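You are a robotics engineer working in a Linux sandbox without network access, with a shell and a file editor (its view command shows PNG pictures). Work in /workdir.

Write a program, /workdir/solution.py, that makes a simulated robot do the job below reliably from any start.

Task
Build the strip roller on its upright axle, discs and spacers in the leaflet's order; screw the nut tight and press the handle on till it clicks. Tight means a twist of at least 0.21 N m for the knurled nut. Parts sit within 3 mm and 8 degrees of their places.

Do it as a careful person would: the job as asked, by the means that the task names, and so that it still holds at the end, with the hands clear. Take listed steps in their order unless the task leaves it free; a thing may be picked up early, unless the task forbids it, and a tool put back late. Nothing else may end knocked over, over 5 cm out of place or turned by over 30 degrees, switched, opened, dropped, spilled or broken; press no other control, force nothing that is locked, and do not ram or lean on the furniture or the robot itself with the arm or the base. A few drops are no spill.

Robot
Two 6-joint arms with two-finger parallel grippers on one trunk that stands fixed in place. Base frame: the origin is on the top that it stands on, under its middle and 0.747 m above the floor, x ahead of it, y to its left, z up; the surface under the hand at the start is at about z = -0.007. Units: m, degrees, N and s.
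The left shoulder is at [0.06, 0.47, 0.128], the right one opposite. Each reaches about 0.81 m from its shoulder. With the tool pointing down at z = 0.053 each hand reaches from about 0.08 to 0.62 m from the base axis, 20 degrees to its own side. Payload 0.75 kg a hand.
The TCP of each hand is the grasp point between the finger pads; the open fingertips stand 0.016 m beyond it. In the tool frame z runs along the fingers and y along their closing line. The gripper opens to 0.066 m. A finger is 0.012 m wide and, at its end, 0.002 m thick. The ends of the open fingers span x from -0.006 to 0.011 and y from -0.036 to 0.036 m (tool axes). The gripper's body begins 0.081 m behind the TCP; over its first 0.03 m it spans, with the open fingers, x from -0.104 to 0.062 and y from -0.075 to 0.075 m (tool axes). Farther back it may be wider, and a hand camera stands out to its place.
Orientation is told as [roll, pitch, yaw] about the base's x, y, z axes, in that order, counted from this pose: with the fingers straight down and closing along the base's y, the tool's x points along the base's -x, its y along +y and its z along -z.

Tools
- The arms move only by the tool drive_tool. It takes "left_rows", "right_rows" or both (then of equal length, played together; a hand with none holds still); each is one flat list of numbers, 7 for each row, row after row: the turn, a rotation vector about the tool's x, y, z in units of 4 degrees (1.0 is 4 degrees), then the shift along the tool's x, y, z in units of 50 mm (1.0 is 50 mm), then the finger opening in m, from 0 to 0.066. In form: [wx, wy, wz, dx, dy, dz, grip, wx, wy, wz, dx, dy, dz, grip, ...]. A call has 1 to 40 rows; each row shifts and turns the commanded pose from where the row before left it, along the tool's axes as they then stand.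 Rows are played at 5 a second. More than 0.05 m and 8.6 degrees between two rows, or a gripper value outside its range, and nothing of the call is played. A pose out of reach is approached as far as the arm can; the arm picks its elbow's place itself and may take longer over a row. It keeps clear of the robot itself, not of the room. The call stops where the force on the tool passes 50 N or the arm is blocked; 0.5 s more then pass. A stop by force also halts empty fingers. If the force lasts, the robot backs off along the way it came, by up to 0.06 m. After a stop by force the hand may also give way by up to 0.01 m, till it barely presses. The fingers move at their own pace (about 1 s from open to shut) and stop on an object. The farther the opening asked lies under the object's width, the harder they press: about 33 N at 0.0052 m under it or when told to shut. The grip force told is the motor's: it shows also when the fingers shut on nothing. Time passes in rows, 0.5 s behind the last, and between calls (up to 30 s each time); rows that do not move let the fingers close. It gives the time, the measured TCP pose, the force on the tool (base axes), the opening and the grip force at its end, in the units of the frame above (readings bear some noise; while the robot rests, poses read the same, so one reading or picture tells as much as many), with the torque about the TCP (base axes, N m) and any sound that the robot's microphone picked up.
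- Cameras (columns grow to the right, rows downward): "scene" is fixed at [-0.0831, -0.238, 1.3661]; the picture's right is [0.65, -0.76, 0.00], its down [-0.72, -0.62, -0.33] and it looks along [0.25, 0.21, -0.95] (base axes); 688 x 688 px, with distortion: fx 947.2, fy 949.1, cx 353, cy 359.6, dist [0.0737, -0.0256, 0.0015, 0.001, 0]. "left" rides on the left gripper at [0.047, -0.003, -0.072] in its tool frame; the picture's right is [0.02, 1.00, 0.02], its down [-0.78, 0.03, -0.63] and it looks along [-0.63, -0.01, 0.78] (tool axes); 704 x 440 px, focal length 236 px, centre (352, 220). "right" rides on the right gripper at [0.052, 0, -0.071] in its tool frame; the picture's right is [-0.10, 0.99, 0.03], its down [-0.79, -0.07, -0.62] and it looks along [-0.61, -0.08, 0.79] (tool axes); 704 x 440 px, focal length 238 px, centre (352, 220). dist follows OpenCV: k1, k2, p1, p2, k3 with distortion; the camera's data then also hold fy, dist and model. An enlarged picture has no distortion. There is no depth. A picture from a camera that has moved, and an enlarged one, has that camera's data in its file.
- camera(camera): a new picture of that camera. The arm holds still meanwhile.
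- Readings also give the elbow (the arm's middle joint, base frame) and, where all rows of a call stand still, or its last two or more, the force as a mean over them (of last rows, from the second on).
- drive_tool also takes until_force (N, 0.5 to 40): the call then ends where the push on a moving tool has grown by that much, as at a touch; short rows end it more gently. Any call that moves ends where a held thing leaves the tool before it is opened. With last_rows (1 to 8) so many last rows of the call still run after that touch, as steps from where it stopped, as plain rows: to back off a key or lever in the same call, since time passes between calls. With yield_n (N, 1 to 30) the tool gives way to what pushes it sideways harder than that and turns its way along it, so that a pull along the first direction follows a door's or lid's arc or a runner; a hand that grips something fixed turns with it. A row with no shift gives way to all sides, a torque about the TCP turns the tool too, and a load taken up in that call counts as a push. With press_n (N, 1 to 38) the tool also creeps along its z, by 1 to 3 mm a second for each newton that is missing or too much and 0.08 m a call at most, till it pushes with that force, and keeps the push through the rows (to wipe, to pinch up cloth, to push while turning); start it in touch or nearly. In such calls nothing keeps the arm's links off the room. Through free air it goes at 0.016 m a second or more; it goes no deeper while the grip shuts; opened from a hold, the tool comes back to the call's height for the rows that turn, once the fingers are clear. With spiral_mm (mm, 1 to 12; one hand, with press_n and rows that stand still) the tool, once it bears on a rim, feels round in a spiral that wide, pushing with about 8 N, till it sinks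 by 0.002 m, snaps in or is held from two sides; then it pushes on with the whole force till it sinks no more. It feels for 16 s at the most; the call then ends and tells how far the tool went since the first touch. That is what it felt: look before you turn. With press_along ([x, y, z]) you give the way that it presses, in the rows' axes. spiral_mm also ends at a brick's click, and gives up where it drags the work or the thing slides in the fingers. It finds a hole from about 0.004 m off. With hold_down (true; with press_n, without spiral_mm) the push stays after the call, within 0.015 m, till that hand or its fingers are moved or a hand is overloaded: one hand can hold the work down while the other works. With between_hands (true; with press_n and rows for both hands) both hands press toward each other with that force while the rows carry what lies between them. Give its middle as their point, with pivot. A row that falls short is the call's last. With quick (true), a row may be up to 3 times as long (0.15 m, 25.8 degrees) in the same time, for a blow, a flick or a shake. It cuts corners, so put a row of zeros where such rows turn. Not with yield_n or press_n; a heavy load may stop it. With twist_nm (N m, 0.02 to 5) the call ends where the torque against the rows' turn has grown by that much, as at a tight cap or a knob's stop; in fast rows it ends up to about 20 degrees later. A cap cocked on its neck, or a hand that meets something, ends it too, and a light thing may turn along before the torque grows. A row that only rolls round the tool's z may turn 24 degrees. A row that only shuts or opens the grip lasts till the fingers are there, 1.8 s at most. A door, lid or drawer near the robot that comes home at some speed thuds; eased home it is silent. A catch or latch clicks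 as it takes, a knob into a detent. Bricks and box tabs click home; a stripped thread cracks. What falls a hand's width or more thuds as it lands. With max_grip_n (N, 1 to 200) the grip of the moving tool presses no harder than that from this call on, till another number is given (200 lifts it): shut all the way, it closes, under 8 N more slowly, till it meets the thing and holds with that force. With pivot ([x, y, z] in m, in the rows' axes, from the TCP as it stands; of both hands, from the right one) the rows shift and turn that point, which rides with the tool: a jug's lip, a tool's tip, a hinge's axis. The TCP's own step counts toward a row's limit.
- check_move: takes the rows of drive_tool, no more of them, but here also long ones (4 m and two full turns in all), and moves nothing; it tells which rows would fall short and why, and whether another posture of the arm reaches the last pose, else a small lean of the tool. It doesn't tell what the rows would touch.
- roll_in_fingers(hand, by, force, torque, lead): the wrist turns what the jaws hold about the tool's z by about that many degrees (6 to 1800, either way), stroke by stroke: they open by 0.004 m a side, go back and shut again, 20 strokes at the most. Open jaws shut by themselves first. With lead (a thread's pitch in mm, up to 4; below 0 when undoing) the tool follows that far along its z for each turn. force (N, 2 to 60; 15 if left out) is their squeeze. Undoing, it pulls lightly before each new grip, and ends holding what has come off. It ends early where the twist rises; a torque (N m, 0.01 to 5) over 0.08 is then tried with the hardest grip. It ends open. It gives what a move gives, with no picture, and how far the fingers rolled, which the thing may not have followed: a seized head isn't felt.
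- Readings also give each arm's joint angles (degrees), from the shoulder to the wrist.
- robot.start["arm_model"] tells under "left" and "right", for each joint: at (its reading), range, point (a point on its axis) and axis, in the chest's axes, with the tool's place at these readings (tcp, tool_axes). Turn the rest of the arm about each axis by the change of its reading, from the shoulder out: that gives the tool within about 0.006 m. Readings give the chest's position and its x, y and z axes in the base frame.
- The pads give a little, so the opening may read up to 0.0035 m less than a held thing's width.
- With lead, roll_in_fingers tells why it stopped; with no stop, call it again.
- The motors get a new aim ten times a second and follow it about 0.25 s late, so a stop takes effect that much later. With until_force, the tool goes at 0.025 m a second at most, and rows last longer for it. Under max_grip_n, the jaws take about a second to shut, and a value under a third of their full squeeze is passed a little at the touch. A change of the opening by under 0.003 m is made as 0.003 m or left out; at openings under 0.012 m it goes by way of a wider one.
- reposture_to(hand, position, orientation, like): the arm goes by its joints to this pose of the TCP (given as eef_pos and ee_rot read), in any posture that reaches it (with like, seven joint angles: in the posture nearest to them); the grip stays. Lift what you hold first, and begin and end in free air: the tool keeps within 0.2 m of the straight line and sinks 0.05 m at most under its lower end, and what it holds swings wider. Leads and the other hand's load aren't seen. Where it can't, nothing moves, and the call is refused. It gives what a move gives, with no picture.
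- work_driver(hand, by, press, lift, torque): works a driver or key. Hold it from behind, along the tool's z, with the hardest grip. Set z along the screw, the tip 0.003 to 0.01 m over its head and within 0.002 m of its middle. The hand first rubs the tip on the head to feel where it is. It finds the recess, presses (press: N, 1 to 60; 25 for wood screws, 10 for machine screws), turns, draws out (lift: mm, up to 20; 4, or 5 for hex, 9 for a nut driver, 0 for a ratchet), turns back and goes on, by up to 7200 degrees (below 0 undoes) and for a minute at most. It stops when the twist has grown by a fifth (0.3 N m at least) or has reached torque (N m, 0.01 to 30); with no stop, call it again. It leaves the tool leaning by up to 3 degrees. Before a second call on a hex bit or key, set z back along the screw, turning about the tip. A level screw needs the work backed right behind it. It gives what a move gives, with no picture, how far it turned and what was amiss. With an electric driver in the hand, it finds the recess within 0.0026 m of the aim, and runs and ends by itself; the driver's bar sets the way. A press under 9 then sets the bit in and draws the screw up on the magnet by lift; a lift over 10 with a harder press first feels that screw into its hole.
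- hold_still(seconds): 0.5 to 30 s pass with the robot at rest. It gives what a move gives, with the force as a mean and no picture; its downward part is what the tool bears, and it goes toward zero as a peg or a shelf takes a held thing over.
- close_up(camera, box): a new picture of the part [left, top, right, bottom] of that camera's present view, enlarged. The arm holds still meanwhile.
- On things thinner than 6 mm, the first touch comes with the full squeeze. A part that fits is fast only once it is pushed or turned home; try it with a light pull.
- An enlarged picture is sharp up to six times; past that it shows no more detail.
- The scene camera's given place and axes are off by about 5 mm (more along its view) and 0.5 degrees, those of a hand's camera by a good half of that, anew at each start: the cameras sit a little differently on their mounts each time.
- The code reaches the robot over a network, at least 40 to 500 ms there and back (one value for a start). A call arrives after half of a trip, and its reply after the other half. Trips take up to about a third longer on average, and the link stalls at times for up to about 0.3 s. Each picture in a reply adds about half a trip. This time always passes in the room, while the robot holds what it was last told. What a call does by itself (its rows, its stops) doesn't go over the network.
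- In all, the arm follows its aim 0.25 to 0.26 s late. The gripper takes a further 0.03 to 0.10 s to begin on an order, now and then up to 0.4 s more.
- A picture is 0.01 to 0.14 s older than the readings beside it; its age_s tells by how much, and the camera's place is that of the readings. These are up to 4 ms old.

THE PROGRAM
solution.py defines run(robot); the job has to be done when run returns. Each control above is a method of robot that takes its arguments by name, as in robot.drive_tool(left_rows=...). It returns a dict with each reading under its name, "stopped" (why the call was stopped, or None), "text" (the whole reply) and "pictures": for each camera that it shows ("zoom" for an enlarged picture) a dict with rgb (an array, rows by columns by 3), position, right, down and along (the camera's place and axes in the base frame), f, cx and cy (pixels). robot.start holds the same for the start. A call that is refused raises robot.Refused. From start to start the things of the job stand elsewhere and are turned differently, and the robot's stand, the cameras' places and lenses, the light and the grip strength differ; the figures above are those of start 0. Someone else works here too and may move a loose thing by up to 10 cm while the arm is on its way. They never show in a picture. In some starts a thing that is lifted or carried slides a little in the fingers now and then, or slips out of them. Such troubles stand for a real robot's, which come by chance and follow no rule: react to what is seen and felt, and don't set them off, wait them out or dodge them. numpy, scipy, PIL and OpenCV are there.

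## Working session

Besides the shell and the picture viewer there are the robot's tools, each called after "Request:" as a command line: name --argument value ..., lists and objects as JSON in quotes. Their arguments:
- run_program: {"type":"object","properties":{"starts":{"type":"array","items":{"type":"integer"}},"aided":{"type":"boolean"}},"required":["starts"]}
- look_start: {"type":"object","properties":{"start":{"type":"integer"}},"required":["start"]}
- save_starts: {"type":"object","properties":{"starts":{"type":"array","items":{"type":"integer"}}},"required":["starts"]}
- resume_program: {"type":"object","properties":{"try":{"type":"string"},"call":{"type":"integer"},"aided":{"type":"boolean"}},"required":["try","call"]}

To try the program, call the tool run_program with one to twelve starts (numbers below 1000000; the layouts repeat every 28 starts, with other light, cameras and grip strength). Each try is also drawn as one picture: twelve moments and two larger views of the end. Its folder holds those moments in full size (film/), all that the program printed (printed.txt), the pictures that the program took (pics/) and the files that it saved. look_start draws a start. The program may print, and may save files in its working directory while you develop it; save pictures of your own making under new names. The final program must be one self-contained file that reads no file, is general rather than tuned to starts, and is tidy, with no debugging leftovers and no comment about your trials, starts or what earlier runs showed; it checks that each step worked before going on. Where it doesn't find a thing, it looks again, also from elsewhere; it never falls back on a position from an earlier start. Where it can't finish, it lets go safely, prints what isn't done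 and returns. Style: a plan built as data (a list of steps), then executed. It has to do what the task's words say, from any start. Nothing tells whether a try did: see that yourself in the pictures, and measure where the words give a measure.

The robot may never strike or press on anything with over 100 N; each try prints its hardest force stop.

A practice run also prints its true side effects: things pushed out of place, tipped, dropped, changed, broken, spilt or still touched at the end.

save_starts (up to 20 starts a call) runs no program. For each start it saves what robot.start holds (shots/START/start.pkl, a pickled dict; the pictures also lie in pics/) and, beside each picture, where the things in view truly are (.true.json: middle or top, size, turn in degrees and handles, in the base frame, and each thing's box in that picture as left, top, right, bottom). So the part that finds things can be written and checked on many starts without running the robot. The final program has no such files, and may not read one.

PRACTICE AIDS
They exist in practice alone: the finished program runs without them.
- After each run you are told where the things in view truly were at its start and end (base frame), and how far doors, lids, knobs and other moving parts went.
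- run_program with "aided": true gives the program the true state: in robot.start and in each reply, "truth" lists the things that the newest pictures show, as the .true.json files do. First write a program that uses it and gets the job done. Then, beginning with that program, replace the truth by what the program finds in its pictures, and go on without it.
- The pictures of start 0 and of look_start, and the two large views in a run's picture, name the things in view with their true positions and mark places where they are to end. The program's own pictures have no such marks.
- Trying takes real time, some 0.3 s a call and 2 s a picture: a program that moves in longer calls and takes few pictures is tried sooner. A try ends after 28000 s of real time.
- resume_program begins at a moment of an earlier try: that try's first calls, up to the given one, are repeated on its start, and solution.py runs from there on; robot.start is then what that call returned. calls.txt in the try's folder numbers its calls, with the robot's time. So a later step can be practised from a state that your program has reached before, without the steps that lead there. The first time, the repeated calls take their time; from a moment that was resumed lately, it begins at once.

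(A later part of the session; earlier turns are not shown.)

Request:
run_program --starts '[56,57,58,59,60,61,62,63,64,65,66,67]' --aided true

```text
start 56: the program ran to its end; ended at 1546 s after 843 calls; force stops 0; side effects: none; picture: runs/019_start56/film.png
truly, at the start (base frame, m): end collar middle [0.306, -0.065, -0.003], turned 25.0 degrees; fluted disc middle [0.249, 0.217, 0.014], turned 71.0 degrees; wide spacer middle [0.467, -0.253, 0.005], turned 122.0 degrees; fluted disc middle [0.263, 0.29, 0.014], turned -88.0 degrees; narrow spacer middle [0.446, 0.097, -0.001], turned 154.0 degrees; fluted disc middle [0.279, 0.368, 0.014], turned -89.0 degrees; narrow spacer middle [0.45, -0.025, -0.001], turned 50.0 degrees; fluted disc middle [0.327, 0.2, 0.014], turned 87.0 degrees; wide spacer middle [0.252, -0.228, 0.005], turned -4.0 degrees; fluted disc middle [0.34, 0.274, 0.014], turned 99.0 degrees; narrow spacer middle [0.216, 0.061, -0.001], turned -140.0 degrees; fluted disc middle [0.355, 0.35, 0.014], turned -86.0 degrees; narrow spacer middle [0.321, -0.25, -0.001], turned -95.0 degrees; fluted disc middle [0.404, 0.185, 0.014], turned 76.0 degrees; end collar middle [0.423, -0.194, -0.003], turned 82.0 degrees; knurled nut middle [0.128, -0.086, -0.002], turned 156.0 degrees
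truly, at the end (base frame, m): end collar middle [0.343, 0.038, 0.076], turned -77.0 degrees; fluted disc middle [0.342, 0.038, 0.13], turned -44.0 degrees; wide spacer middle [0.342, 0.038, 0.162], turned -123.0 degrees; fluted disc middle [0.342, 0.038, 0.176], turned 135.0 degrees; fluted disc middle [0.343, 0.038, 0.211], turned 136.0 degrees; narrow spacer middle [0.342, 0.038, 0.138], turned 34.0 degrees; fluted disc middle [0.342, 0.038, 0.112], turned 136.0 degrees; wide spacer middle [0.342, 0.037, 0.098], turned 126.0 degrees; fluted disc middle [0.343, 0.037, 0.147], turned 173.0 degrees; fluted disc middle [0.342, 0.038, 0.194], turned -19.0 degrees; narrow spacer middle [0.342, 0.038, 0.202], turned 40.0 degrees; fluted disc middle [0.343, 0.038, 0.083], turned 153.0 degrees; end collar middle [0.343, 0.038, 0.218], turned -153.0 degrees; knurled nut middle [0.342, 0.038, 0.227], turned 17.0 degrees; roller handle middle [0.342, 0.038, 0.266], turned -91.0 degrees; press barrel middle [0.437, -0.399, 0.051], turned -129.0 degrees
screw down nut: the nut has not run down its thread
tighten nut: the nut does not get tight
The strip roller is built.

start 57: the program ran to its end; ended at 3024 s after 1323 calls; force stops 0; side effects: none; picture: runs/019_start57/film.png
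truly, at the start (base frame, m): end collar middle [0.183, 0.09, -0.001], turned -63.0 degrees; fluted disc middle [0.308, 0.199, 0.016], turned -67.0 degrees; wide spacer middle [0.36, -0.068, 0.007], turned -22.0 degrees; fluted disc middle [0.307, 0.272, 0.016], turned -96.0 degrees; narrow spacer middle [0.301, -0.069, 0.001], turned 180.0 degrees; fluted disc middle [0.304, 0.348, 0.016], turned 87.0 degrees; narrow spacer middle [0.152, -0.129, 0.001], turned 163.0 degrees; fluted disc middle [0.386, 0.2, 0.016], turned 82.0 degrees; wide spacer middle [0.363, -0.014, 0.007], turned 31.0 degrees; fluted disc middle [0.382, 0.275, 0.016], turned 57.0 degrees; narrow spacer middle [0.399, -0.146, 0.001], turned -140.0 degrees; fluted disc middle [0.381, 0.348, 0.016], turned 95.0 degrees; narrow spacer middle [0.202, 0.23, 0.001], turned 24.0 degrees; fluted disc middle [0.463, 0.202, 0.016], turned 109.0 degrees; end collar middle [0.501, -0.276, -0.001], turned -58.0 degrees; knurled nut middle [0.46, 0.107, 0.001], turned -142.0 degrees
truly, at the end (base frame, m): end collar middle [0.342, 0.08, 0.214], turned -38.0 degrees; fluted disc middle [0.342, 0.079, 0.083], turned -5.0 degrees; wide spacer middle [0.342, 0.08, 0.098], turned -27.0 degrees; fluted disc middle [0.342, 0.079, 0.146], turned 146.0 degrees; fluted disc middle [0.342, 0.08, 0.208], turned -44.0 degrees; fluted disc middle [0.342, 0.079, 0.112], turned 111.0 degrees; wide spacer middle [0.342, 0.08, 0.16], turned -47.0 degrees; fluted disc middle [0.342, 0.08, 0.174], turned 113.0 degrees; fluted disc middle [0.342, 0.08, 0.191], turned 162.0 degrees; narrow spacer middle [0.342, 0.079, 0.137], turned -76.0 degrees; fluted disc middle [0.342, 0.079, 0.129], turned 46.0 degrees; knurled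 nut middle [0.342, 0.08, 0.224], turned 32.0 degrees; roller handle middle [0.342, 0.08, 0.262], turned -86.0 degrees; press barrel middle [0.433, -0.409, 0.058], turned -75.0 degrees; sealing ring middle [0.347, -0.455, -0.001], turned -106.0 degrees; fine sev die middle [0.239, -0.506, 0.001], turned -105.0 degrees
slide on collar: the left hand was stopped: stopped in row 6 (left hand): the held thing left the tool; the commanded pose is now the measured one
slide on collar: a collar is nowhere to be seen
slide on collar: the collar is no longer where it was
slide on collar: a collar is nowhere to be seen
slide on collar: the collar is no longer where it was
slide on collar: the collar did not go over the axle's tip
The strip roller is built.

start 58: the program ran to its end; ended at 1370 s after 731 calls; force stops 0; side effects: none; picture: runs/019_start58/film.png
truly, at the start (base frame, m): end collar middle [0.327, 0.125, 0.004], turned -78.0 degrees; fluted disc middle [0.34, 0.299, 0.019], turned 68.0 degrees; wide spacer middle [0.385, 0.076, 0.011], turned 49.0 degrees; fluted disc middle [0.339, 0.369, 0.019], turned 95.0 degrees; narrow spacer middle [0.474, 0.081, 0.005], turned -80.0 degrees; fluted disc middle [0.34, 0.441, 0.019], turned 59.0 degrees; narrow spacer middle [0.359, -0.029, 0.005], turned -150.0 degrees; fluted disc middle [0.415, 0.3, 0.019], turned -90.0 degrees; wide spacer middle [0.479, 0.195, 0.011], turned 81.0 degrees; fluted disc middle [0.414, 0.37, 0.019], turned -95.0 degrees; narrow spacer middle [0.415, -0.026, 0.005], turned -147.0 degrees; fluted disc middle [0.411, 0.441, 0.019], turned 95.0 degrees; narrow spacer middle [0.173, 0.087, 0.005], turned 161.0 degrees; fluted disc middle [0.489, 0.3, 0.019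], turned -90.0 degrees; end collar middle [0.186, 0.285, 0.004], turned -2.0 degrees; knurled nut middle [0.347, -0.122, 0.005], turned -46.0 degrees
truly, at the end (base frame, m): end collar middle [0.389, 0.193, 0.077], turned -148.0 degrees; fluted disc middle [0.389, 0.194, 0.11], turned 120.0 degrees; wide spacer middle [0.389, 0.194, 0.156], turned 7.0 degrees; fluted disc middle [0.389, 0.194, 0.169], turned -26.0 degrees; narrow spacer middle [0.389, 0.194, 0.118], turned -144.0 degrees; fluted disc middle [0.389, 0.193, 0.201], turned -73.0 degrees; fluted disc middle [0.389, 0.194, 0.083], turned 10.0 degrees; wide spacer middle [0.389, 0.194, 0.097], turned -168.0 degrees; fluted disc middle [0.389, 0.194, 0.142], turned -27.0 degrees; narrow spacer middle [0.389, 0.194, 0.134], turned -178.0 degrees; fluted disc middle [0.389, 0.194, 0.185], turned 163.0 degrees; fluted disc middle [0.389, 0.194, 0.126], turned -84.0 degrees; end collar middle [0.389, 0.194, 0.207], turned 119.0 degrees; knurled nut middle [0.389, 0.194, 0.216], turned 138.0 degrees; roller handle middle [0.389, 0.194, 0.252], turned 83.0 degrees; press barrel middle [0.404, -0.314, 0.058], turned -62.0 degrees
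slide on collar: the collar is not to be seen on its seat
The strip roller is built.

start 59: the program ran to its end; ended at 1579 s after 801 calls; force stops 0; side effects: none; picture: runs/019_start59/film.png
truly, at the start (base frame, m): end collar middle [0.391, -0.167, 0.001], turned 108.0 degrees; fluted disc middle [0.266, 0.213, 0.017], turned 110.0 degrees; wide spacer middle [0.237, -0.022, 0.009], turned -35.0 degrees; fluted disc middle [0.276, 0.282, 0.017], turned 75.0 degrees; narrow spacer middle [0.23, -0.203, 0.003], turned -76.0 degrees; fluted disc middle [0.285, 0.352, 0.017], turned -77.0 degrees; narrow spacer middle [0.33, -0.085, 0.003], turned -79.0 degrees; fluted disc middle [0.34, 0.205, 0.017], turned 74.0 degrees; wide spacer middle [0.411, -0.007, 0.009], turned -177.0 degrees; fluted disc middle [0.346, 0.273, 0.017], turned -87.0 degrees; narrow spacer middle [0.215, -0.289, 0.003], turned -141.0 degrees; fluted disc middle [0.357, 0.343, 0.017], turned 83.0 degrees; narrow spacer middle [0.222, 0.1, 0.003], turned 130.0 degrees; fluted disc middle [0.412, 0.195, 0.017], turned -82.0 degrees; end collar middle [0.335, -0.247, 0.001], turned 78.0 degrees; knurled nut middle [0.455, -0.068, 0.003], turned 178.0 degrees
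truly, at the end (base frame, m): end collar middle [0.341, 0.04, 0.074], turned 10.0 degrees; fluted disc middle [0.341, 0.04, 0.123], turned 145.0 degrees; wide spacer middle [0.341, 0.04, 0.094], turned -72.0 degrees; fluted disc middle [0.341, 0.04, 0.166], turned -49.0 degrees; narrow spacer middle [0.341, 0.04, 0.174], turned -168.0 degrees; fluted disc middle [0.341, 0.04, 0.198], turned 77.0 degrees; narrow spacer middle [0.341, 0.04, 0.115], turned -126.0 degrees; fluted disc middle [0.341, 0.04, 0.08], turned -8.0 degrees; fluted disc middle [0.341, 0.04, 0.139], turned -30.0 degrees; narrow spacer middle [0.341, 0.04, 0.19], turned 113.0 degrees; fluted disc middle [0.341, 0.04, 0.182], turned 149.0 degrees; fluted disc middle [0.341, 0.04, 0.107], turned -15.0 degrees; end collar middle [0.341, 0.04, 0.204], turned 142.0 degrees; knurled nut middle [0.341, 0.04, 0.213], turned 7.0 degrees; roller handle middle [0.341, 0.04, 0.248], turned -90.0 degrees; press barrel middle [0.453, -0.38, 0.058], turned -112.0 degrees
slide on collar: the collar is not to be seen on its seat
The strip roller is built.

start 60: the program ran to its end; ended at 1747 s after 835 calls; force stops 0; side effects: none; picture: runs/019_start60/film.png
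truly, at the start (base frame, m): end collar middle [0.455, 0.16, -0.002], turned -134.0 degrees; fluted disc middle [0.214, 0.237, 0.013], turned -91.0 degrees; wide spacer middle [0.402, 0.032, 0.005], turned -156.0 degrees; fluted disc middle [0.216, 0.309, 0.013], turned -114.0 degrees; narrow spacer middle [0.353, -0.015, -0.001], turned -168.0 degrees; fluted disc middle [0.218, 0.38, 0.013], turned -87.0 degrees; narrow spacer middle [0.291, 0.137, -0.001], turned 50.0 degrees; fluted disc middle [0.288, 0.237, 0.013], turned 75.0 degrees; wide spacer middle [0.261, -0.06, 0.005], turned -78.0 degrees; fluted disc middle [0.292, 0.307, 0.013], turned 95.0 degrees; narrow spacer middle [0.127, -0.174, -0.001], turned 145.0 degrees; fluted disc middle [0.292, 0.378, 0.013], turned 95.0 degrees; narrow spacer middle [0.383, -0.1, -0.001], turned -124.0 degrees; fluted disc middle [0.362, 0.234, 0.013], turned 108.0 degrees; end collar middle [0.443, -0.219, -0.002], turned -85.0 degrees; knurled nut middle [0.502, -0.138, -0.001], turned -61.0 degrees
truly, at the end (base frame, m): 
slide on disc: the disc did not go over the axle's tip
slide on collar: the right hand was stopped: stopped in row 6 (right hand): the held thing left the tool; the commanded pose is now the measured one
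slide on collar: the collar is no longer where it was
slide on collar: the collar is no longer where it was
slide on collar: the collar is no longer where it was
slide on collar: the collar is no longer where it was
slide on collar: the collar is no longer where it was
slide on collar: the collar is no longer where it was
slide on collar: no hand can take a collar to the axle
Not done: slide on collar, slide on nut, screw down nut, tighten nut, slide on handle, press home handle

start 61: the program ran to its end; ended at 1314 s after 651 calls; force stops 0; side effects: none; picture: runs/019_start61/film.png
truly, at the start (base frame, m): end collar middle [0.354, -0.325, -0.002], turned -87.0 degrees; fluted disc middle [0.253, 0.133, 0.014], turned 120.0 degrees; wide spacer middle [0.404, -0.113, 0.006], turned 77.0 degrees; fluted disc middle [0.239, 0.207, 0.014], turned -93.0 degrees; narrow spacer middle [0.059, -0.201, 0.0], turned 132.0 degrees; fluted disc middle [0.222, 0.279, 0.014], turned 108.0 degrees; narrow spacer middle [0.178, -0.018, 0.0], turned 143.0 degrees; fluted disc middle [0.329, 0.148, 0.014], turned 104.0 degrees; wide spacer middle [0.449, -0.108, 0.006], turned -119.0 degrees; fluted disc middle [0.313, 0.223, 0.014], turned -62.0 degrees; narrow spacer middle [0.429, -0.02, 0.0], turned -150.0 degrees; fluted disc middle [0.299, 0.294, 0.014], turned -49.0 degrees; narrow spacer middle [0.527, -0.246, 0.0], turned -9.0 degrees; fluted disc middle [0.405, 0.166, 0.014], turned -79.0 degrees; end collar middle [0.48, -0.013, -0.002], turned 34.0 degrees; knurled nut middle [0.262, -0.186, -0.001], turned -140.0 degrees
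truly, at the end (base frame, m): end collar middle [0.354, -0.325, -0.002], turned -87.0 degrees; fluted disc middle [0.355, -0.009, 0.11], turned 91.0 degrees; fluted disc middle [0.354, -0.009, 0.172], turned 143.0 degrees; narrow spacer middle [0.355, -0.009, 0.202], turned -173.0 degrees; fluted disc middle [0.354, -0.009, 0.194], turned -166.0 degrees; fluted disc middle [0.354, -0.009, 0.082], turned -4.0 degrees; fluted disc middle [0.355, -0.008, 0.144], turned -15.0 degrees; fluted disc middle [0.354, -0.009, 0.189], turned 105.0 degrees; fluted disc middle [0.355, -0.009, 0.127], turned -171.0 degrees; knurled nut middle [0.262, -0.186, -0.001], turned -140.0 degrees; roller handle middle [0.191, -0.361, 0.006], turned 82.0 degrees; press barrel middle [0.475, -0.401, 0.058], turned -79.0 degrees; press lid middle [0.376, -0.419, 0.004], turned -33.0 degrees; sealing ring middle [0.367, -0.528, -0.002], turned -124.0 degrees; star die middle [0.261, -0.529, -0.001], turned -43.0 degrees; fine sev die middle [0.307, -0.589, -0.001], turned -131.0 degrees
slide on disc: the disc is not to be seen on its seat
slide on disc: the disc is no longer where it was
slide on disc: the right hand did not get where it was sent
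slide on disc: no hand can take a disc to the axle
slide on disc: no hand can take a disc to the axle
slide on disc: no hand can take a disc to the axle
slide on disc: no hand can take a disc to the axle
slide on disc: no hand can take a disc to the axle
slide on disc: no hand can take a disc to the axle
Not done: slide on disc, slide on collar, slide on nut, screw down nut, tighten nut, slide on handle, press home handle

start 62: the program ran to its end; ended at 1721 s after 844 calls; force stops 0; side effects: none; picture: runs/019_start62/film.png
truly, at the start (base frame, m): end collar middle [0.294, -0.223, 0.001], turned 50.0 degrees; fluted disc middle [0.229, 0.117, 0.018], turned 80.0 degrees; wide spacer middle [0.363, -0.269, 0.009], turned 146.0 degrees; fluted disc middle [0.23, 0.194, 0.018], turned -97.0 degrees; narrow spacer middle [0.318, -0.357, 0.003], turned 89.0 degrees; fluted disc middle [0.232, 0.272, 0.018], turned 90.0 degrees; narrow spacer middle [0.208, -0.257, 0.003], turned 31.0 degrees; fluted disc middle [0.309, 0.116, 0.018], turned -93.0 degrees; wide spacer middle [0.423, -0.054, 0.009], turned -176.0 degrees; fluted disc middle [0.313, 0.194, 0.018], turned -80.0 degrees; narrow spacer middle [0.338, -0.161, 0.003], turned -126.0 degrees; fluted disc middle [0.314, 0.27, 0.018], turned -94.0 degrees; narrow spacer middle [0.237, -0.005, 0.003], turned -122.0 degrees; fluted disc middle [0.391, 0.116, 0.018], turned -114.0 degrees; end collar middle [0.274, -0.097, 0.001], turned -159.0 degrees; knurled nut middle [0.139, 0.0, 0.002], turned -54.0 degrees
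truly, at the end (base frame, m): end collar middle [0.347, -0.028, 0.223], turned 153.0 degrees; fluted disc middle [0.347, -0.028, 0.135], turned 78.0 degrees; wide spacer middle [0.347, -0.028, 0.167], turned 117.0 degrees; fluted disc middle [0.347, -0.028, 0.182], turned -120.0 degrees; fluted disc middle [0.347, -0.028, 0.217], turned -44.0 degrees; fluted disc middle [0.347, -0.028, 0.088], turned -78.0 degrees; wide spacer middle [0.347, -0.028, 0.102], turned 102.0 degrees; fluted disc middle [0.348, -0.028, 0.152], turned 119.0 degrees; fluted disc middle [0.347, -0.028, 0.199], turned -8.0 degrees; fluted disc middle [0.347, -0.028, 0.117], turned -33.0 degrees; knurled nut middle [0.348, -0.028, 0.233], turned -2.0 degrees; roller handle middle [0.348, -0.028, 0.273], turned -86.0 degrees; press barrel middle [0.482, -0.458, 0.06], turned -81.0 degrees; press lid middle [0.387, -0.43, 0.006], turned -120.0 degrees; star die middle [0.255, -0.477, 0.002], turned -79.0 degrees; ribbon die middle [0.294, -0.416, 0.002], turned -63.0 degrees
slide on disc: the disc did not go over the axle's tip
slide on handle: no hand can take a handle to the axle
The strip roller is built.

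start 63: the program ran to its end; ended at 1488 s after 765 calls; force stops 0; side effects: none; picture: runs/019_start63/film.png
truly, at the start (base frame, m): end collar middle [0.15, 0.129, -0.002], turned 24.0 degrees; fluted disc middle [0.3, 0.178, 0.014], turned -94.0 degrees; wide spacer middle [0.396, -0.256, 0.006], turned -82.0 degrees; fluted disc middle [0.298, 0.248, 0.014], turned 115.0 degrees; narrow spacer middle [0.346, 0.12, 0.0], turned -121.0 degrees; fluted disc middle [0.294, 0.32, 0.014], turned 80.0 degrees; narrow spacer middle [0.295, -0.016, 0.0], turned -162.0 degrees; fluted disc middle [0.371, 0.181, 0.014], turned -79.0 degrees; wide spacer middle [0.323, -0.115, 0.006], turned -171.0 degrees; fluted disc middle [0.37, 0.253, 0.014], turned -80.0 degrees; narrow spacer middle [0.177, -0.135, 0.0], turned -30.0 degrees; fluted disc middle [0.367, 0.32, 0.014], turned -71.0 degrees; narrow spacer middle [0.241, -0.251, 0.0], turned -13.0 degrees; fluted disc middle [0.446, 0.184, 0.014], turned 96.0 degrees; end collar middle [0.298, 0.057, -0.002], turned 5.0 degrees; knurled nut middle [0.502, -0.168, 0.0], turned -162.0 degrees
truly, at the end (base frame, m): end collar middle [0.37, 0.035, 0.2], turned 136.0 degrees; fluted disc middle [0.37, 0.035, 0.104], turned 147.0 degrees; wide spacer middle [0.37, 0.035, 0.149], turned -171.0 degrees; fluted disc middle [0.37, 0.035, 0.163], turned -27.0 degrees; fluted disc middle [0.37, 0.035, 0.194], turned -52.0 degrees; fluted disc middle [0.37, 0.035, 0.077], turned 60.0 degrees; wide spacer middle [0.37, 0.035, 0.091], turned -146.0 degrees; fluted disc middle [0.37, 0.035, 0.136], turned -20.0 degrees; fluted disc middle [0.37, 0.035, 0.178], turned -14.0 degrees; narrow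 spacer middle [0.37, 0.035, 0.186], turned 108.0 degrees; fluted disc middle [0.37, 0.035, 0.12], turned 33.0 degrees; end collar middle [0.37, 0.035, 0.071], turned -103.0 degrees; knurled nut middle [0.37, 0.035, 0.209], turned -119.0 degrees; roller handle middle [0.37, 0.035, 0.245], turned -89.0 degrees; press barrel middle [0.468, -0.475, 0.055], turned -63.0 degrees; sealing ring middle [0.331, -0.528, -0.001], turned -110.0 degrees
slide on collar: the collar is no longer where it was
The strip roller is built.

start 64: the program ran to its end; ended at 968 s after 545 calls; force stops 0; side effects: none; picture: runs/019_start64/film.png
truly, at the start (base frame, m): end collar middle [0.286, -0.043, -0.001], turned 124.0 degrees; fluted disc middle [0.267, 0.12, 0.016], turned -103.0 degrees; wide spacer middle [0.129, -0.194, 0.007], turned 64.0 degrees; fluted disc middle [0.261, 0.196, 0.016], turned -89.0 degrees; narrow spacer middle [0.37, -0.133, 0.001], turned -25.0 degrees; fluted disc middle [0.258, 0.273, 0.016], turned -99.0 degrees; narrow spacer middle [0.483, -0.157, 0.001], turned 177.0 degrees; fluted disc middle [0.347, 0.123, 0.016], turned 107.0 degrees; wide spacer middle [0.438, -0.138, 0.007], turned -115.0 degrees; fluted disc middle [0.343, 0.2, 0.016], turned 105.0 degrees; narrow spacer middle [0.317, -0.084, 0.001], turned -45.0 degrees; fluted disc middle [0.337, 0.279, 0.016], turned 100.0 degrees; narrow spacer middle [0.219, 0.05, 0.001], turned 108.0 degrees; fluted disc middle [0.428, 0.131, 0.016], turned 110.0 degrees; end collar middle [0.442, -0.024, -0.001], turned -7.0 degrees; knurled nut middle [0.451, 0.032, 0.0], turned -117.0 degrees
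truly, at the end (base frame, m): end collar middle [0.382, -0.043, 0.079], turned -167.0 degrees; fluted disc middle [0.382, -0.043, 0.133], turned -140.0 degrees; wide spacer middle [0.381, -0.044, 0.165], turned -74.0 degrees; fluted disc middle [0.382, -0.043, 0.18], turned -108.0 degrees; fluted disc middle [0.382, -0.043, 0.214], turned -9.0 degrees; narrow spacer middle [0.381, -0.043, 0.188], turned 158.0 degrees; fluted disc middle [0.382, -0.043, 0.086], turned 122.0 degrees; wide spacer middle [0.382, -0.043, 0.101], turned 155.0 degrees; fluted disc middle [0.382, -0.043, 0.15], turned -134.0 degrees; narrow spacer middle [0.382, -0.043, 0.124], turned 16.0 degrees; fluted disc middle [0.382, -0.043, 0.197], turned -159.0 degrees; narrow spacer middle [0.381, -0.043, 0.206], turned 49.0 degrees; fluted disc middle [0.382, -0.043, 0.115], turned 160.0 degrees; end collar middle [0.442, -0.024, -0.001], turned -7.0 degrees; knurled nut middle [0.451, 0.032, 0.0], turned -117.0 degrees; roller handle middle [0.505, 0.067, 0.007], turned 83.0 degrees
slide on collar: no hand can take a collar to the axle
slide on collar: no hand can take a collar to the axle
slide on collar: no hand can take a collar to the axle
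slide on collar: no hand can take a collar to the axle
slide on collar: no hand can take a collar to the axle
slide on collar: no hand can take a collar to the axle
slide on collar: no hand can take a collar to the axle
slide on collar: no hand can take a collar to the axle
Not done: slide on collar, slide on nut, screw down nut, tighten nut, slide on handle, press home handle

start 65: the program ran to its end; ended at 1555 s after 791 calls; force stops 0; side effects: none; picture: runs/019_start65/film.png
truly, at the start (base frame, m): end collar middle [0.453, -0.032, -0.006], turned 9.0 degrees; fluted disc middle [0.275, 0.104, 0.011], turned 120.0 degrees; wide spacer middle [0.288, -0.32, 0.002], turned -25.0 degrees; fluted disc middle [0.261, 0.18, 0.011], turned 111.0 degrees; narrow spacer middle [0.487, -0.097, -0.004], turned -27.0 degrees; fluted disc middle [0.244, 0.253, 0.011], turned 112.0 degrees; narrow spacer middle [0.432, -0.156, -0.004], turned 131.0 degrees; fluted disc middle [0.353, 0.12, 0.011], turned 122.0 degrees; wide spacer middle [0.314, -0.097, 0.002], turned -78.0 degrees; fluted disc middle [0.338, 0.195, 0.011], turned 91.0 degrees; narrow spacer middle [0.254, -0.189, -0.004], turned 99.0 degrees; fluted disc middle [0.322, 0.268, 0.011], turned -87.0 degrees; narrow spacer middle [0.172, -0.037, -0.004], turned 11.0 degrees; fluted disc middle [0.433, 0.137, 0.011], turned -56.0 degrees; end collar middle [0.452, -0.308, -0.006], turned 104.0 degrees; knurled nut middle [0.119, -0.051, -0.004], turned -130.0 degrees
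truly, at the end (base frame, m): fluted disc middle [0.364, -0.048, 0.11], turned 130.0 degrees; wide spacer middle [0.364, -0.048, 0.16], turned 95.0 degrees; fluted disc middle [0.364, -0.048, 0.174], turned 90.0 degrees; narrow spacer middle [0.364, -0.047, 0.136], turned -65.0 degrees; fluted disc middle [0.364, -0.048, 0.209], turned 0.0 degrees; narrow spacer middle [0.365, -0.048, 0.119], turned 75.0 degrees; fluted disc middle [0.364, -0.048, 0.081], turned 128.0 degrees; wide spacer middle [0.364, -0.048, 0.095], turned -30.0 degrees; fluted disc middle [0.365, -0.047, 0.145], turned -98.0 degrees; narrow spacer middle [0.364, -0.048, 0.183], turned -174.0 degrees; fluted disc middle [0.365, -0.048, 0.192], turned -49.0 degrees; fluted disc middle [0.365, -0.047, 0.127], turned -167.0 degrees; end collar middle [0.365, -0.048, 0.216], turned -128.0 degrees; knurled nut middle [0.364, -0.048, 0.225], turned 77.0 degrees; roller handle middle [0.364, -0.048, 0.264], turned -176.0 degrees; press barrel middle [0.484, -0.544, 0.05], turned -52.0 degrees
slide on disc: the fingers did not get around the disc
slide on disc: the fingers did not get around the disc
slide on handle: the handle did not go over the axle's tip
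The strip roller is built.

start 66: the program ran to its end; ended at 1638 s after 798 calls; force stops 0; side effects: none; picture: runs/019_start66/film.png
truly, at the start (base frame, m): end collar middle [0.18, -0.075, 0.0], turned 122.0 degrees; fluted disc middle [0.218, 0.158, 0.018], turned 115.0 degrees; wide spacer middle [0.216, 0.052, 0.009], turned 20.0 degrees; fluted disc middle [0.201, 0.235, 0.018], turned -83.0 degrees; narrow spacer middle [0.288, -0.108, 0.003], turned 33.0 degrees; fluted disc middle [0.188, 0.316, 0.018], turned 106.0 degrees; narrow spacer middle [0.341, -0.132, 0.003], turned 68.0 degrees; fluted disc middle [0.298, 0.174, 0.018], turned -68.0 degrees; wide spacer middle [0.241, -0.218, 0.009], turned 109.0 degrees; fluted disc middle [0.283, 0.253, 0.018], turned 85.0 degrees; narrow spacer middle [0.317, -0.262, 0.003], turned -23.0 degrees; fluted disc middle [0.267, 0.33, 0.018], turned -86.0 degrees; narrow spacer middle [0.442, -0.255, 0.003], turned -138.0 degrees; fluted disc middle [0.381, 0.19, 0.018], turned 89.0 degrees; end collar middle [0.422, 0.079, 0.0], turned -92.0 degrees; knurled nut middle [0.437, -0.158, 0.002], turned -150.0 degrees
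truly, at the end (base frame, m): end collar middle [0.357, 0.051, 0.083], turned 171.0 degrees; fluted disc middle [0.357, 0.05, 0.139], turned 22.0 degrees; wide spacer middle [0.357, 0.051, 0.106], turned -51.0 degrees; fluted disc middle [0.358, 0.051, 0.188], turned 164.0 degrees; narrow spacer middle [0.357, 0.05, 0.13], turned 70.0 degrees; fluted disc middle [0.357, 0.05, 0.224], turned -151.0 degrees; narrow spacer middle [0.357, 0.05, 0.148], turned 55.0 degrees; fluted disc middle [0.357, 0.051, 0.09], turned 58.0 degrees; wide spacer middle [0.358, 0.051, 0.173], turned -16.0 degrees; fluted disc middle [0.358, 0.051, 0.157], turned -149.0 degrees; narrow spacer middle [0.358, 0.051, 0.197], turned 122.0 degrees; fluted disc middle [0.358, 0.051, 0.206], turned -2.0 degrees; narrow spacer middle [0.358, 0.05, 0.215], turned 125.0 degrees; fluted disc middle [0.357, 0.051, 0.121], turned 166.0 degrees; end collar middle [0.357, 0.051, 0.231], turned -66.0 degrees; knurled nut middle [0.357, 0.05, 0.241], turned -85.0 degrees
slide on narrow spacer: the fingers did not get around the narrow spacer
The strip roller is built.

start 67: the program ran to its end; ended at 1522 s after 866 calls; force stops 0; side effects: none; picture: runs/019_start67/film.png
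truly, at the start (base frame, m): end collar middle [0.225, -0.245, 0.003], turned 86.0 degrees; fluted disc middle [0.241, 0.153, 0.02], turned 96.0 degrees; wide spacer middle [0.404, -0.188, 0.011], turned 3.0 degrees; fluted disc middle [0.257, 0.23, 0.02], turned 68.0 degrees; narrow spacer middle [0.244, -0.155, 0.005], turned -97.0 degrees; fluted disc middle [0.273, 0.306, 0.02], turned -116.0 degrees; narrow spacer middle [0.087, -0.305, 0.005], turned 38.0 degrees; fluted disc middle [0.323, 0.139, 0.02], turned -118.0 degrees; wide spacer middle [0.191, -0.041, 0.011], turned -35.0 degrees; fluted disc middle [0.336, 0.215, 0.02], turned 54.0 degrees; narrow spacer middle [0.246, 0.001, 0.005], turned 24.0 degrees; fluted disc middle [0.354, 0.291, 0.02], turned 74.0 degrees; narrow spacer middle [0.408, -0.121, 0.005], turned -61.0 degrees; fluted disc middle [0.401, 0.122, 0.02], turned 74.0 degrees; end collar middle [0.395, -0.322, 0.003], turned 91.0 degrees; knurled nut middle [0.407, -0.062, 0.004], turned 138.0 degrees
truly, at the end (base frame, m): fluted disc middle [0.343, -0.015, 0.139], turned 59.0 degrees; fluted disc middle [0.343, -0.016, 0.187], turned -52.0 degrees; fluted disc middle [0.343, -0.015, 0.222], turned 102.0 degrees; fluted disc middle [0.343, -0.015, 0.121], turned -143.0 degrees; wide spacer middle [0.343, -0.015, 0.106], turned 38.0 degrees; fluted disc middle [0.343, -0.016, 0.157], turned 115.0 degrees; narrow spacer middle [0.343, -0.016, 0.13], turned 48.0 degrees; fluted disc middle [0.343, -0.016, 0.205], turned 131.0 degrees; fluted disc middle [0.343, -0.015, 0.091], turned 9.0 degrees; end collar middle [0.343, -0.015, 0.229], turned -143.0 degrees; knurled nut middle [0.343, -0.015, 0.239], turned 122.0 degrees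; roller handle middle [0.343, -0.015, 0.279], turned -84.0 degrees; press barrel middle [0.49, -0.442, 0.058], turned -51.0 degrees; press lid middle [0.381, -0.41, 0.008], turned -107.0 degrees; sealing ring middle [0.407, -0.545, 0.003], turned -131.0 degrees; star die middle [0.24, -0.51, 0.004], turned -87.0 degrees
screw down nut: the nut has not run down its thread
screw down nut: the nut has not run down its thread
The strip roller is built.
```

```bash
cd /workdir; cp -r src src_019; cp sol.py sol_019.py
for s in 56 57 58 59 60 61 62 63 64 65 66 67; do echo "$s $(grep calibrated runs/019_start$s/log.txt | cut -d' ' -f4- | tr '\n' ';') $(tail -1 runs/019_start$s/log.txt)"; done; grep -h "heard" runs/019_*/log.txt | cut -d' ' -f3- | cut -c1-150 | sort | uniq -c; sed -n '/saved s15/,$p' runs/019_start56/log.txt | cut -c1-170 | grep -v "saved\|EXC"
```

```text
56 left 13 [0.5 1.2 2.6] 1.02 -8.62;right 13 [0.5 1.3 3.9] 1.02 -8.32; 843 1546s finished 4083.46 71.11
57 left 13 [0.5 1.2 2.1] 0.99 -4.47;right 13 [0.5 1.3 2.7] 0.99 -4.21; 1323 3024s finished 4446.49 217.83
58 left 13 [0.5 1.3 3.2] 0.94 -0.82;right 13 [0.5 1.3 3.3] 0.94 -0.9; 731 1370s finished 3242.15 86.88
59 left 13 [0.4 1.1 2.3] 0.93 -3.85;right 13 [0.5 1.2 2.7] 0.93 -3.91; 801 1579s finished 4027.02 72.42
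60 left 13 [0.5 1.2 2.8] 0.94 -5.66;right 13 [0.6 1.4 3.5] 0.94 -5.52; 835 1747s finished 1865.37 130.53
61 left 13 [0.5 1.4 3.5] 0.99 -4.72;right 13 [0.5 1.4 3.7] 0.99 -5.26; 651 1314s finished 1602.61 83.28
62 left 13 [0.5 1.3 3.4] 1.02 -3.22;right 13 [0.6 1.4 3.8] 1.02 -3.61; 844 1721s finished 4211.79 89.06
63 left 13 [0.5 1.2 2.5] 0.94 -6.83;right 13 [0.6 1.3 2.6] 0.93 -6.73; 765 1488s finished 3703.72 77.67
64 left 13 [0.5 1.6 3.6] 1.03 -6.57;right 13 [0.6 1.6 3.5] 1.03 -6.0; 545 968s finished 1229.74 74.15
65 left 13 [0.5 1.2 3.3] 1.02 -8.31;right 13 [0.6 1.4 3.5] 1.02 -9.93; 791 1555s finished 3853.7 75.72
66 left 13 [0.5 1.2 3. ] 1.06 -4.25;right 13 [0.5 1.3 3.5] 1.06 -4.99; 798 1638s finished 4479.47 76.66
67 left 13 [0.9 2.1 3.8] 1.04 -4.49;right 13 [1.  2.3 4. ] 1.04 -3.89; 866 1522s finished 3796.55 68.6
      9 drive_tool ['heard: snap']
      1 drive_tool ['heard: thud']
558 971s pick nut [127.  -85.4  -2.7] left 240.0 35.0 18.13
561 984s   place [-0.1  0.2 -0.2] 1.0
568 991s   place [-0.7 -0.4 -0.2] 1.0
568 991s   at [-1.4  0.1 -0.4] [ 1.1  0.4 -4.3]
572 996s   load [ 2.  -0.  -1.2] [-0.   0.2  0. ] 1.0 27.1
576 1004s   axle True 2 [ 0.2 -0.2  0. ] [341.5  37.6 251.8] [0.  0.1]
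578 1006s   load [ 0.1 -0.  -0.3] [ 0.1  0.3 -0.1] 0.99 27.1
586 1015s   lower [-1.2 -1.6  1.2] [ 6.  -8.8  3.1] [-0.1 -0.5  0.5 -0.1  0.1  0.6]
587 1015s   load [-0.  -0.   0.1] [-0.1 -0.1  0.1] 0.98 27.1
588 1017s   lower 25.01 [ 1.4 -1.4  6.3] [ 3.4 -4.3 10.3] [ 0.1  0.9  0.6  0.3  0.6 -0.1]
592 1022s   seat [0.2 0.1 7.1] 0.95 0.0
592 1022s strokes left [  23.1 -136.9] 40.0
605 1037s   seat [-0.2  0.5  0.2] 0.97 0.0
608 1047s stroke 7.32 27.1 [-0.4  1.5  0.7] [-11.1  10.    0.1] [  1. -11.  16.] [([0.343, 0.04, 0.234], 58.0, 1)]
611 1054s   seat [ 0.   0.2 -0.6] 0.96 0.0
613 1062s stroke 6.77 27.7 [ 0.3 -0.   1.7] [-11.5  10.2  -0.3] [ 1. -6. 14.] [([0.343, 0.037, 0.233], -103.0, 0)]
616 1069s   seat [-0.   0.4 -0.3] 0.95 0.0
618 1077s stroke 6.44 27.5 [0.6 0.8 0.5] [-11.1   9.4  -1.2] [-17. -22.  20.] [([0.342, 0.038, 0.233], 96.0, 0)]
621 1084s   seat [-0.1  0.5 -0.9] 0.96 0.0
624 1098s stroke 5.59 27.1 [0.6 0.6 0.2] [-10.8  11.3  -0.6] [-10.   4.  13.] [([0.341, 0.036, 0.232], -63.0, 1)]
627 1105s   seat [-0.1  0.4 -0.2] 0.95 0.0
630 1114s stroke 5.39 27.7 [ 2.1  1.9 -0.6] [-7.5  8.8  0.6] [  1. -12.  19.] [([0.343, 0.037, 0.231], 138.0, 0)]
633 1121s   seat [-0.1  0.3 -0.6] 0.94 0.0
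636 1133s stroke 4.74 27.7 [ 2.3  1.1 -0.2] [-10.9  10.2   0.4] [15. -6. 21.] [([0.343, 0.036, 0.231], -22.0, 0)]
639 1140s   seat [-0.1  0.4 -0.9] 0.98 0.0
644 1147s drive_tool ['stopped in row 3 (left hand): the torque grew by the amount asked; the commanded pose is now the measured one']
647 1151s strokes left [  23.1 -136.9] 40.0
656 1166s   seat [-0.1  0.4  0.1] 0.97 0.0
659 1177s stroke 4.0 27.3 [ 1.   1.7 -0.4] [-10.7  10.1  -1.4] [  8. -19.  23.] [([0.342, 0.038, 0.23], 175.0, 0)]
662 1184s   seat [-0.1  0.5 -0.5] 0.95 0.0
669 1201s stroke 3.49 27.7 [ 1.4  0.8 -2. ] [-11.9  12.1  -4.2] [-14. -20.  13.] [([0.343, 0.037, 0.23], 16.0, 0)]
672 1208s   seat [-0.   0.3 -0.4] 0.98 0.0
675 1219s stroke 3.07 27.5 [ 2.3  2.2 -0.3] [-12.1  11.   -1.3] [ -1. -14.  16.] [([0.343, 0.038, 0.229], -144.0, 0)]
678 1226s   seat [-0.1  0.4 -1. ] 0.97 0.0
681 1240s stroke 2.04 27.1 [0. 0. 1.] [-11.2  10.3  -0.2] [-15. -19.  16.] [([0.343, 0.037, 0.229], 56.0, 0)]
684 1248s   seat [-0.   0.3 -0.4] 0.95 0.0
687 1257s stroke 1.66 27.7 [ 0.4  0.3 -0.9] [-11.   10.8  -0.7] [ -5. -33.  14.] [([0.343, 0.037, 0.228], -103.0, 0)]
690 1264s   seat [-0.1  0.4 -0.3] 0.95 0.0
692 1271s stroke 1.38 27.5 [-0.9 -0.2  0.8] [-9.6 10.3 -0.4] [-16. -17.  18.] [([0.342, 0.038, 0.227], 96.0, 0)]
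695 1278s   seat [-0.1  0.4 -0.8] 0.94 0.0
697 1285s drive_tool ['stopped in row 9 (left hand): the torque grew by the amount asked; the commanded pose is now the measured one']
700 1289s strokes left [  23.1 -140.9] 45.0
713 1304s   seat [-0.   0.  -0.2] 0.96 0.0
715 1312s tight False 0.33 26.9 5 [-7.3  5.9  0.3] [  8. -18.  60.] [([0.343, 0.038, 0.227], 24.0, 0)]
718 1315s   seat [ 0.2  0.1 -0. ] 0.97 0.0
720 1322s tight False 0.33 26.9 5 [-7.4  5.3 -0.3] [ -2. -17.  54.] [([0.343, 0.038, 0.227], 24.0, 0)]
723 1325s   seat [0.2 0.1 0.1] 0.96 0.0
727 1334s tight False 0.33 26.9 5 [-7.3  4.9  0.2] [  1. -11.  53.] [([0.343, 0.038, 0.227], 23.0, 0)]
730 1338s   seat [ 0.1  0.1 -0.1] 0.96 0.0
734 1350s tight False 0.3 26.9 5 [-6.2  4.  -0.4] [-1. -9. 48.] [([0.343, 0.038, 0.227], 23.0, 0)]
737 1353s   seat [ 0.3  0.1 -0. ] 0.96 0.0
740 1364s tight False 0.28 26.9 5 [-6.8  5.7  0.1] [  1. -14.  47.] [([0.342, 0.038, 0.227], 22.0, 0)]
743 1367s   seat [0.3 0.1 0. ] 0.96 0.0
747 1376s tight False 0.26 26.9 5 [-7.9  6.3 -3.4] [ -1. -17.  55.] [([0.343, 0.038, 0.227], 21.0, 0)]
750 1379s   seat [0.3 0.1 0.2] 0.97 0.0
752 1386s tight False 0.24 26.9 5 [-7.1  4.8  1.3] [ -4. -17.  47.] [([0.342, 0.038, 0.227], 21.0, 0)]
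755 1389s   seat [ 0.2  0.1 -0.3] 0.96 0.0
757 1400s tight False 0.23 26.9 5 [-3.6  3.4  0.2] [15.  8. 22.] [([0.343, 0.037, 0.227], 20.0, 0)]
759 1404s strokes left [  27.1 -140.9] 45.0
767 1414s   seat [0.1 0.1 0.1] 0.98 0.0
770 1422s tight False 0.33 27.3 5 [-5.5  4.6 -0.3] [ -2. -14.  46.] [([0.343, 0.037, 0.227], 19.0, 0)]
773 1425s   seat [0.2 0.1 0.1] 0.96 0.0
775 1433s tight False 0.33 27.3 5 [-7.5  5.9  0.4] [  4. -21.  52.] [([0.343, 0.038, 0.227], 16.0, 0)]
778 1436s   seat [ 0.2  0.2 -0.3] 0.98 0.0
782 1446s tight False 0.33 27.3 5 [-6.3  5.1  0. ] [  2. -19.  55.] [([0.343, 0.037, 0.227], 15.0, 0)]
785 1449s   seat [0.2 0.1 0.2] 0.98 0.0
788 1458s tight False 0.3 27.3 5 [-6.2  4.4 -0.5] [ 0. -3. 56.] [([0.342, 0.038, 0.227], 14.0, 0)]
791 1462s   seat [0.2 0.1 0.3] 0.97 0.0
793 1465s drive_tool ['stopped in row 7 (left hand): the torque grew by the amount asked; the commanded pose is now the measured one']
793 1465s tight True 0.28 26.9 1 [ 2.3 -2.9  2. ] [41. 10. 21.] [([0.343, 0.038, 0.227], 14.0, 0)]
799 1480s   place [-0.2  0.3 -0.5] 0.86
799 1480s bore -1 1.01
799 1480s pick handle [224.3  -3.7   4.1] right 124.74 -20.0 17.99
801 1483s   place [ 0.4 -0.2 -0.5] 1.0
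812 1494s   place [-0.3 -0.  -0.2] 1.0
812 1494s   at [-0.5 -1.1 -0.8] [2.3 6.5 0.2]
816 1499s   load [0.4 0.1 0.2] [-0.2  0.1  0.4] 0.99 22.3
820 1509s   axle True 2 [ 0.1 -0.2  0. ] [341.6  37.4 251.8] [0.  0.1]
822 1510s   load [ 0.1 -0.  -0.2] [-0.   0.3  0.1] 0.98 22.3
825 1515s   lower [-0.9 -0.7  1.5] [1.2 1.8 4.5] [-0.3  0.8  0.2 -0.3 -0.2 -0.1]
826 1515s   load [0. 0. 0.] [ 0.  -0.1 -0.1] 0.98 22.3
827 1516s   lower -13.24 [-0.8 -0.8  2.1] [-0.7 -0.5  3.9] [ 0.3  0.8  0.1 -0.4 -0.1  0.2]
831 1520s   seat [-0.   0.1  2.4] 1.0 -1.3
839 1538s press left [-57.    8.4  69.5  -0.   66.3   0.4] [-0.2 -0.2  1. ] [ 6.2 -9.8  6.9]
840 1539s drive_tool ['heard: snap']
840 1539s push 8 [-2.2  1.4 -0.2] [ 0.1  0.1 -0.4] [-3.6  6.4  0.7] [ 0.   1.7 -0.   0.3  0.9 -0.4]
843 1546s finished 4083.46 71.11
```

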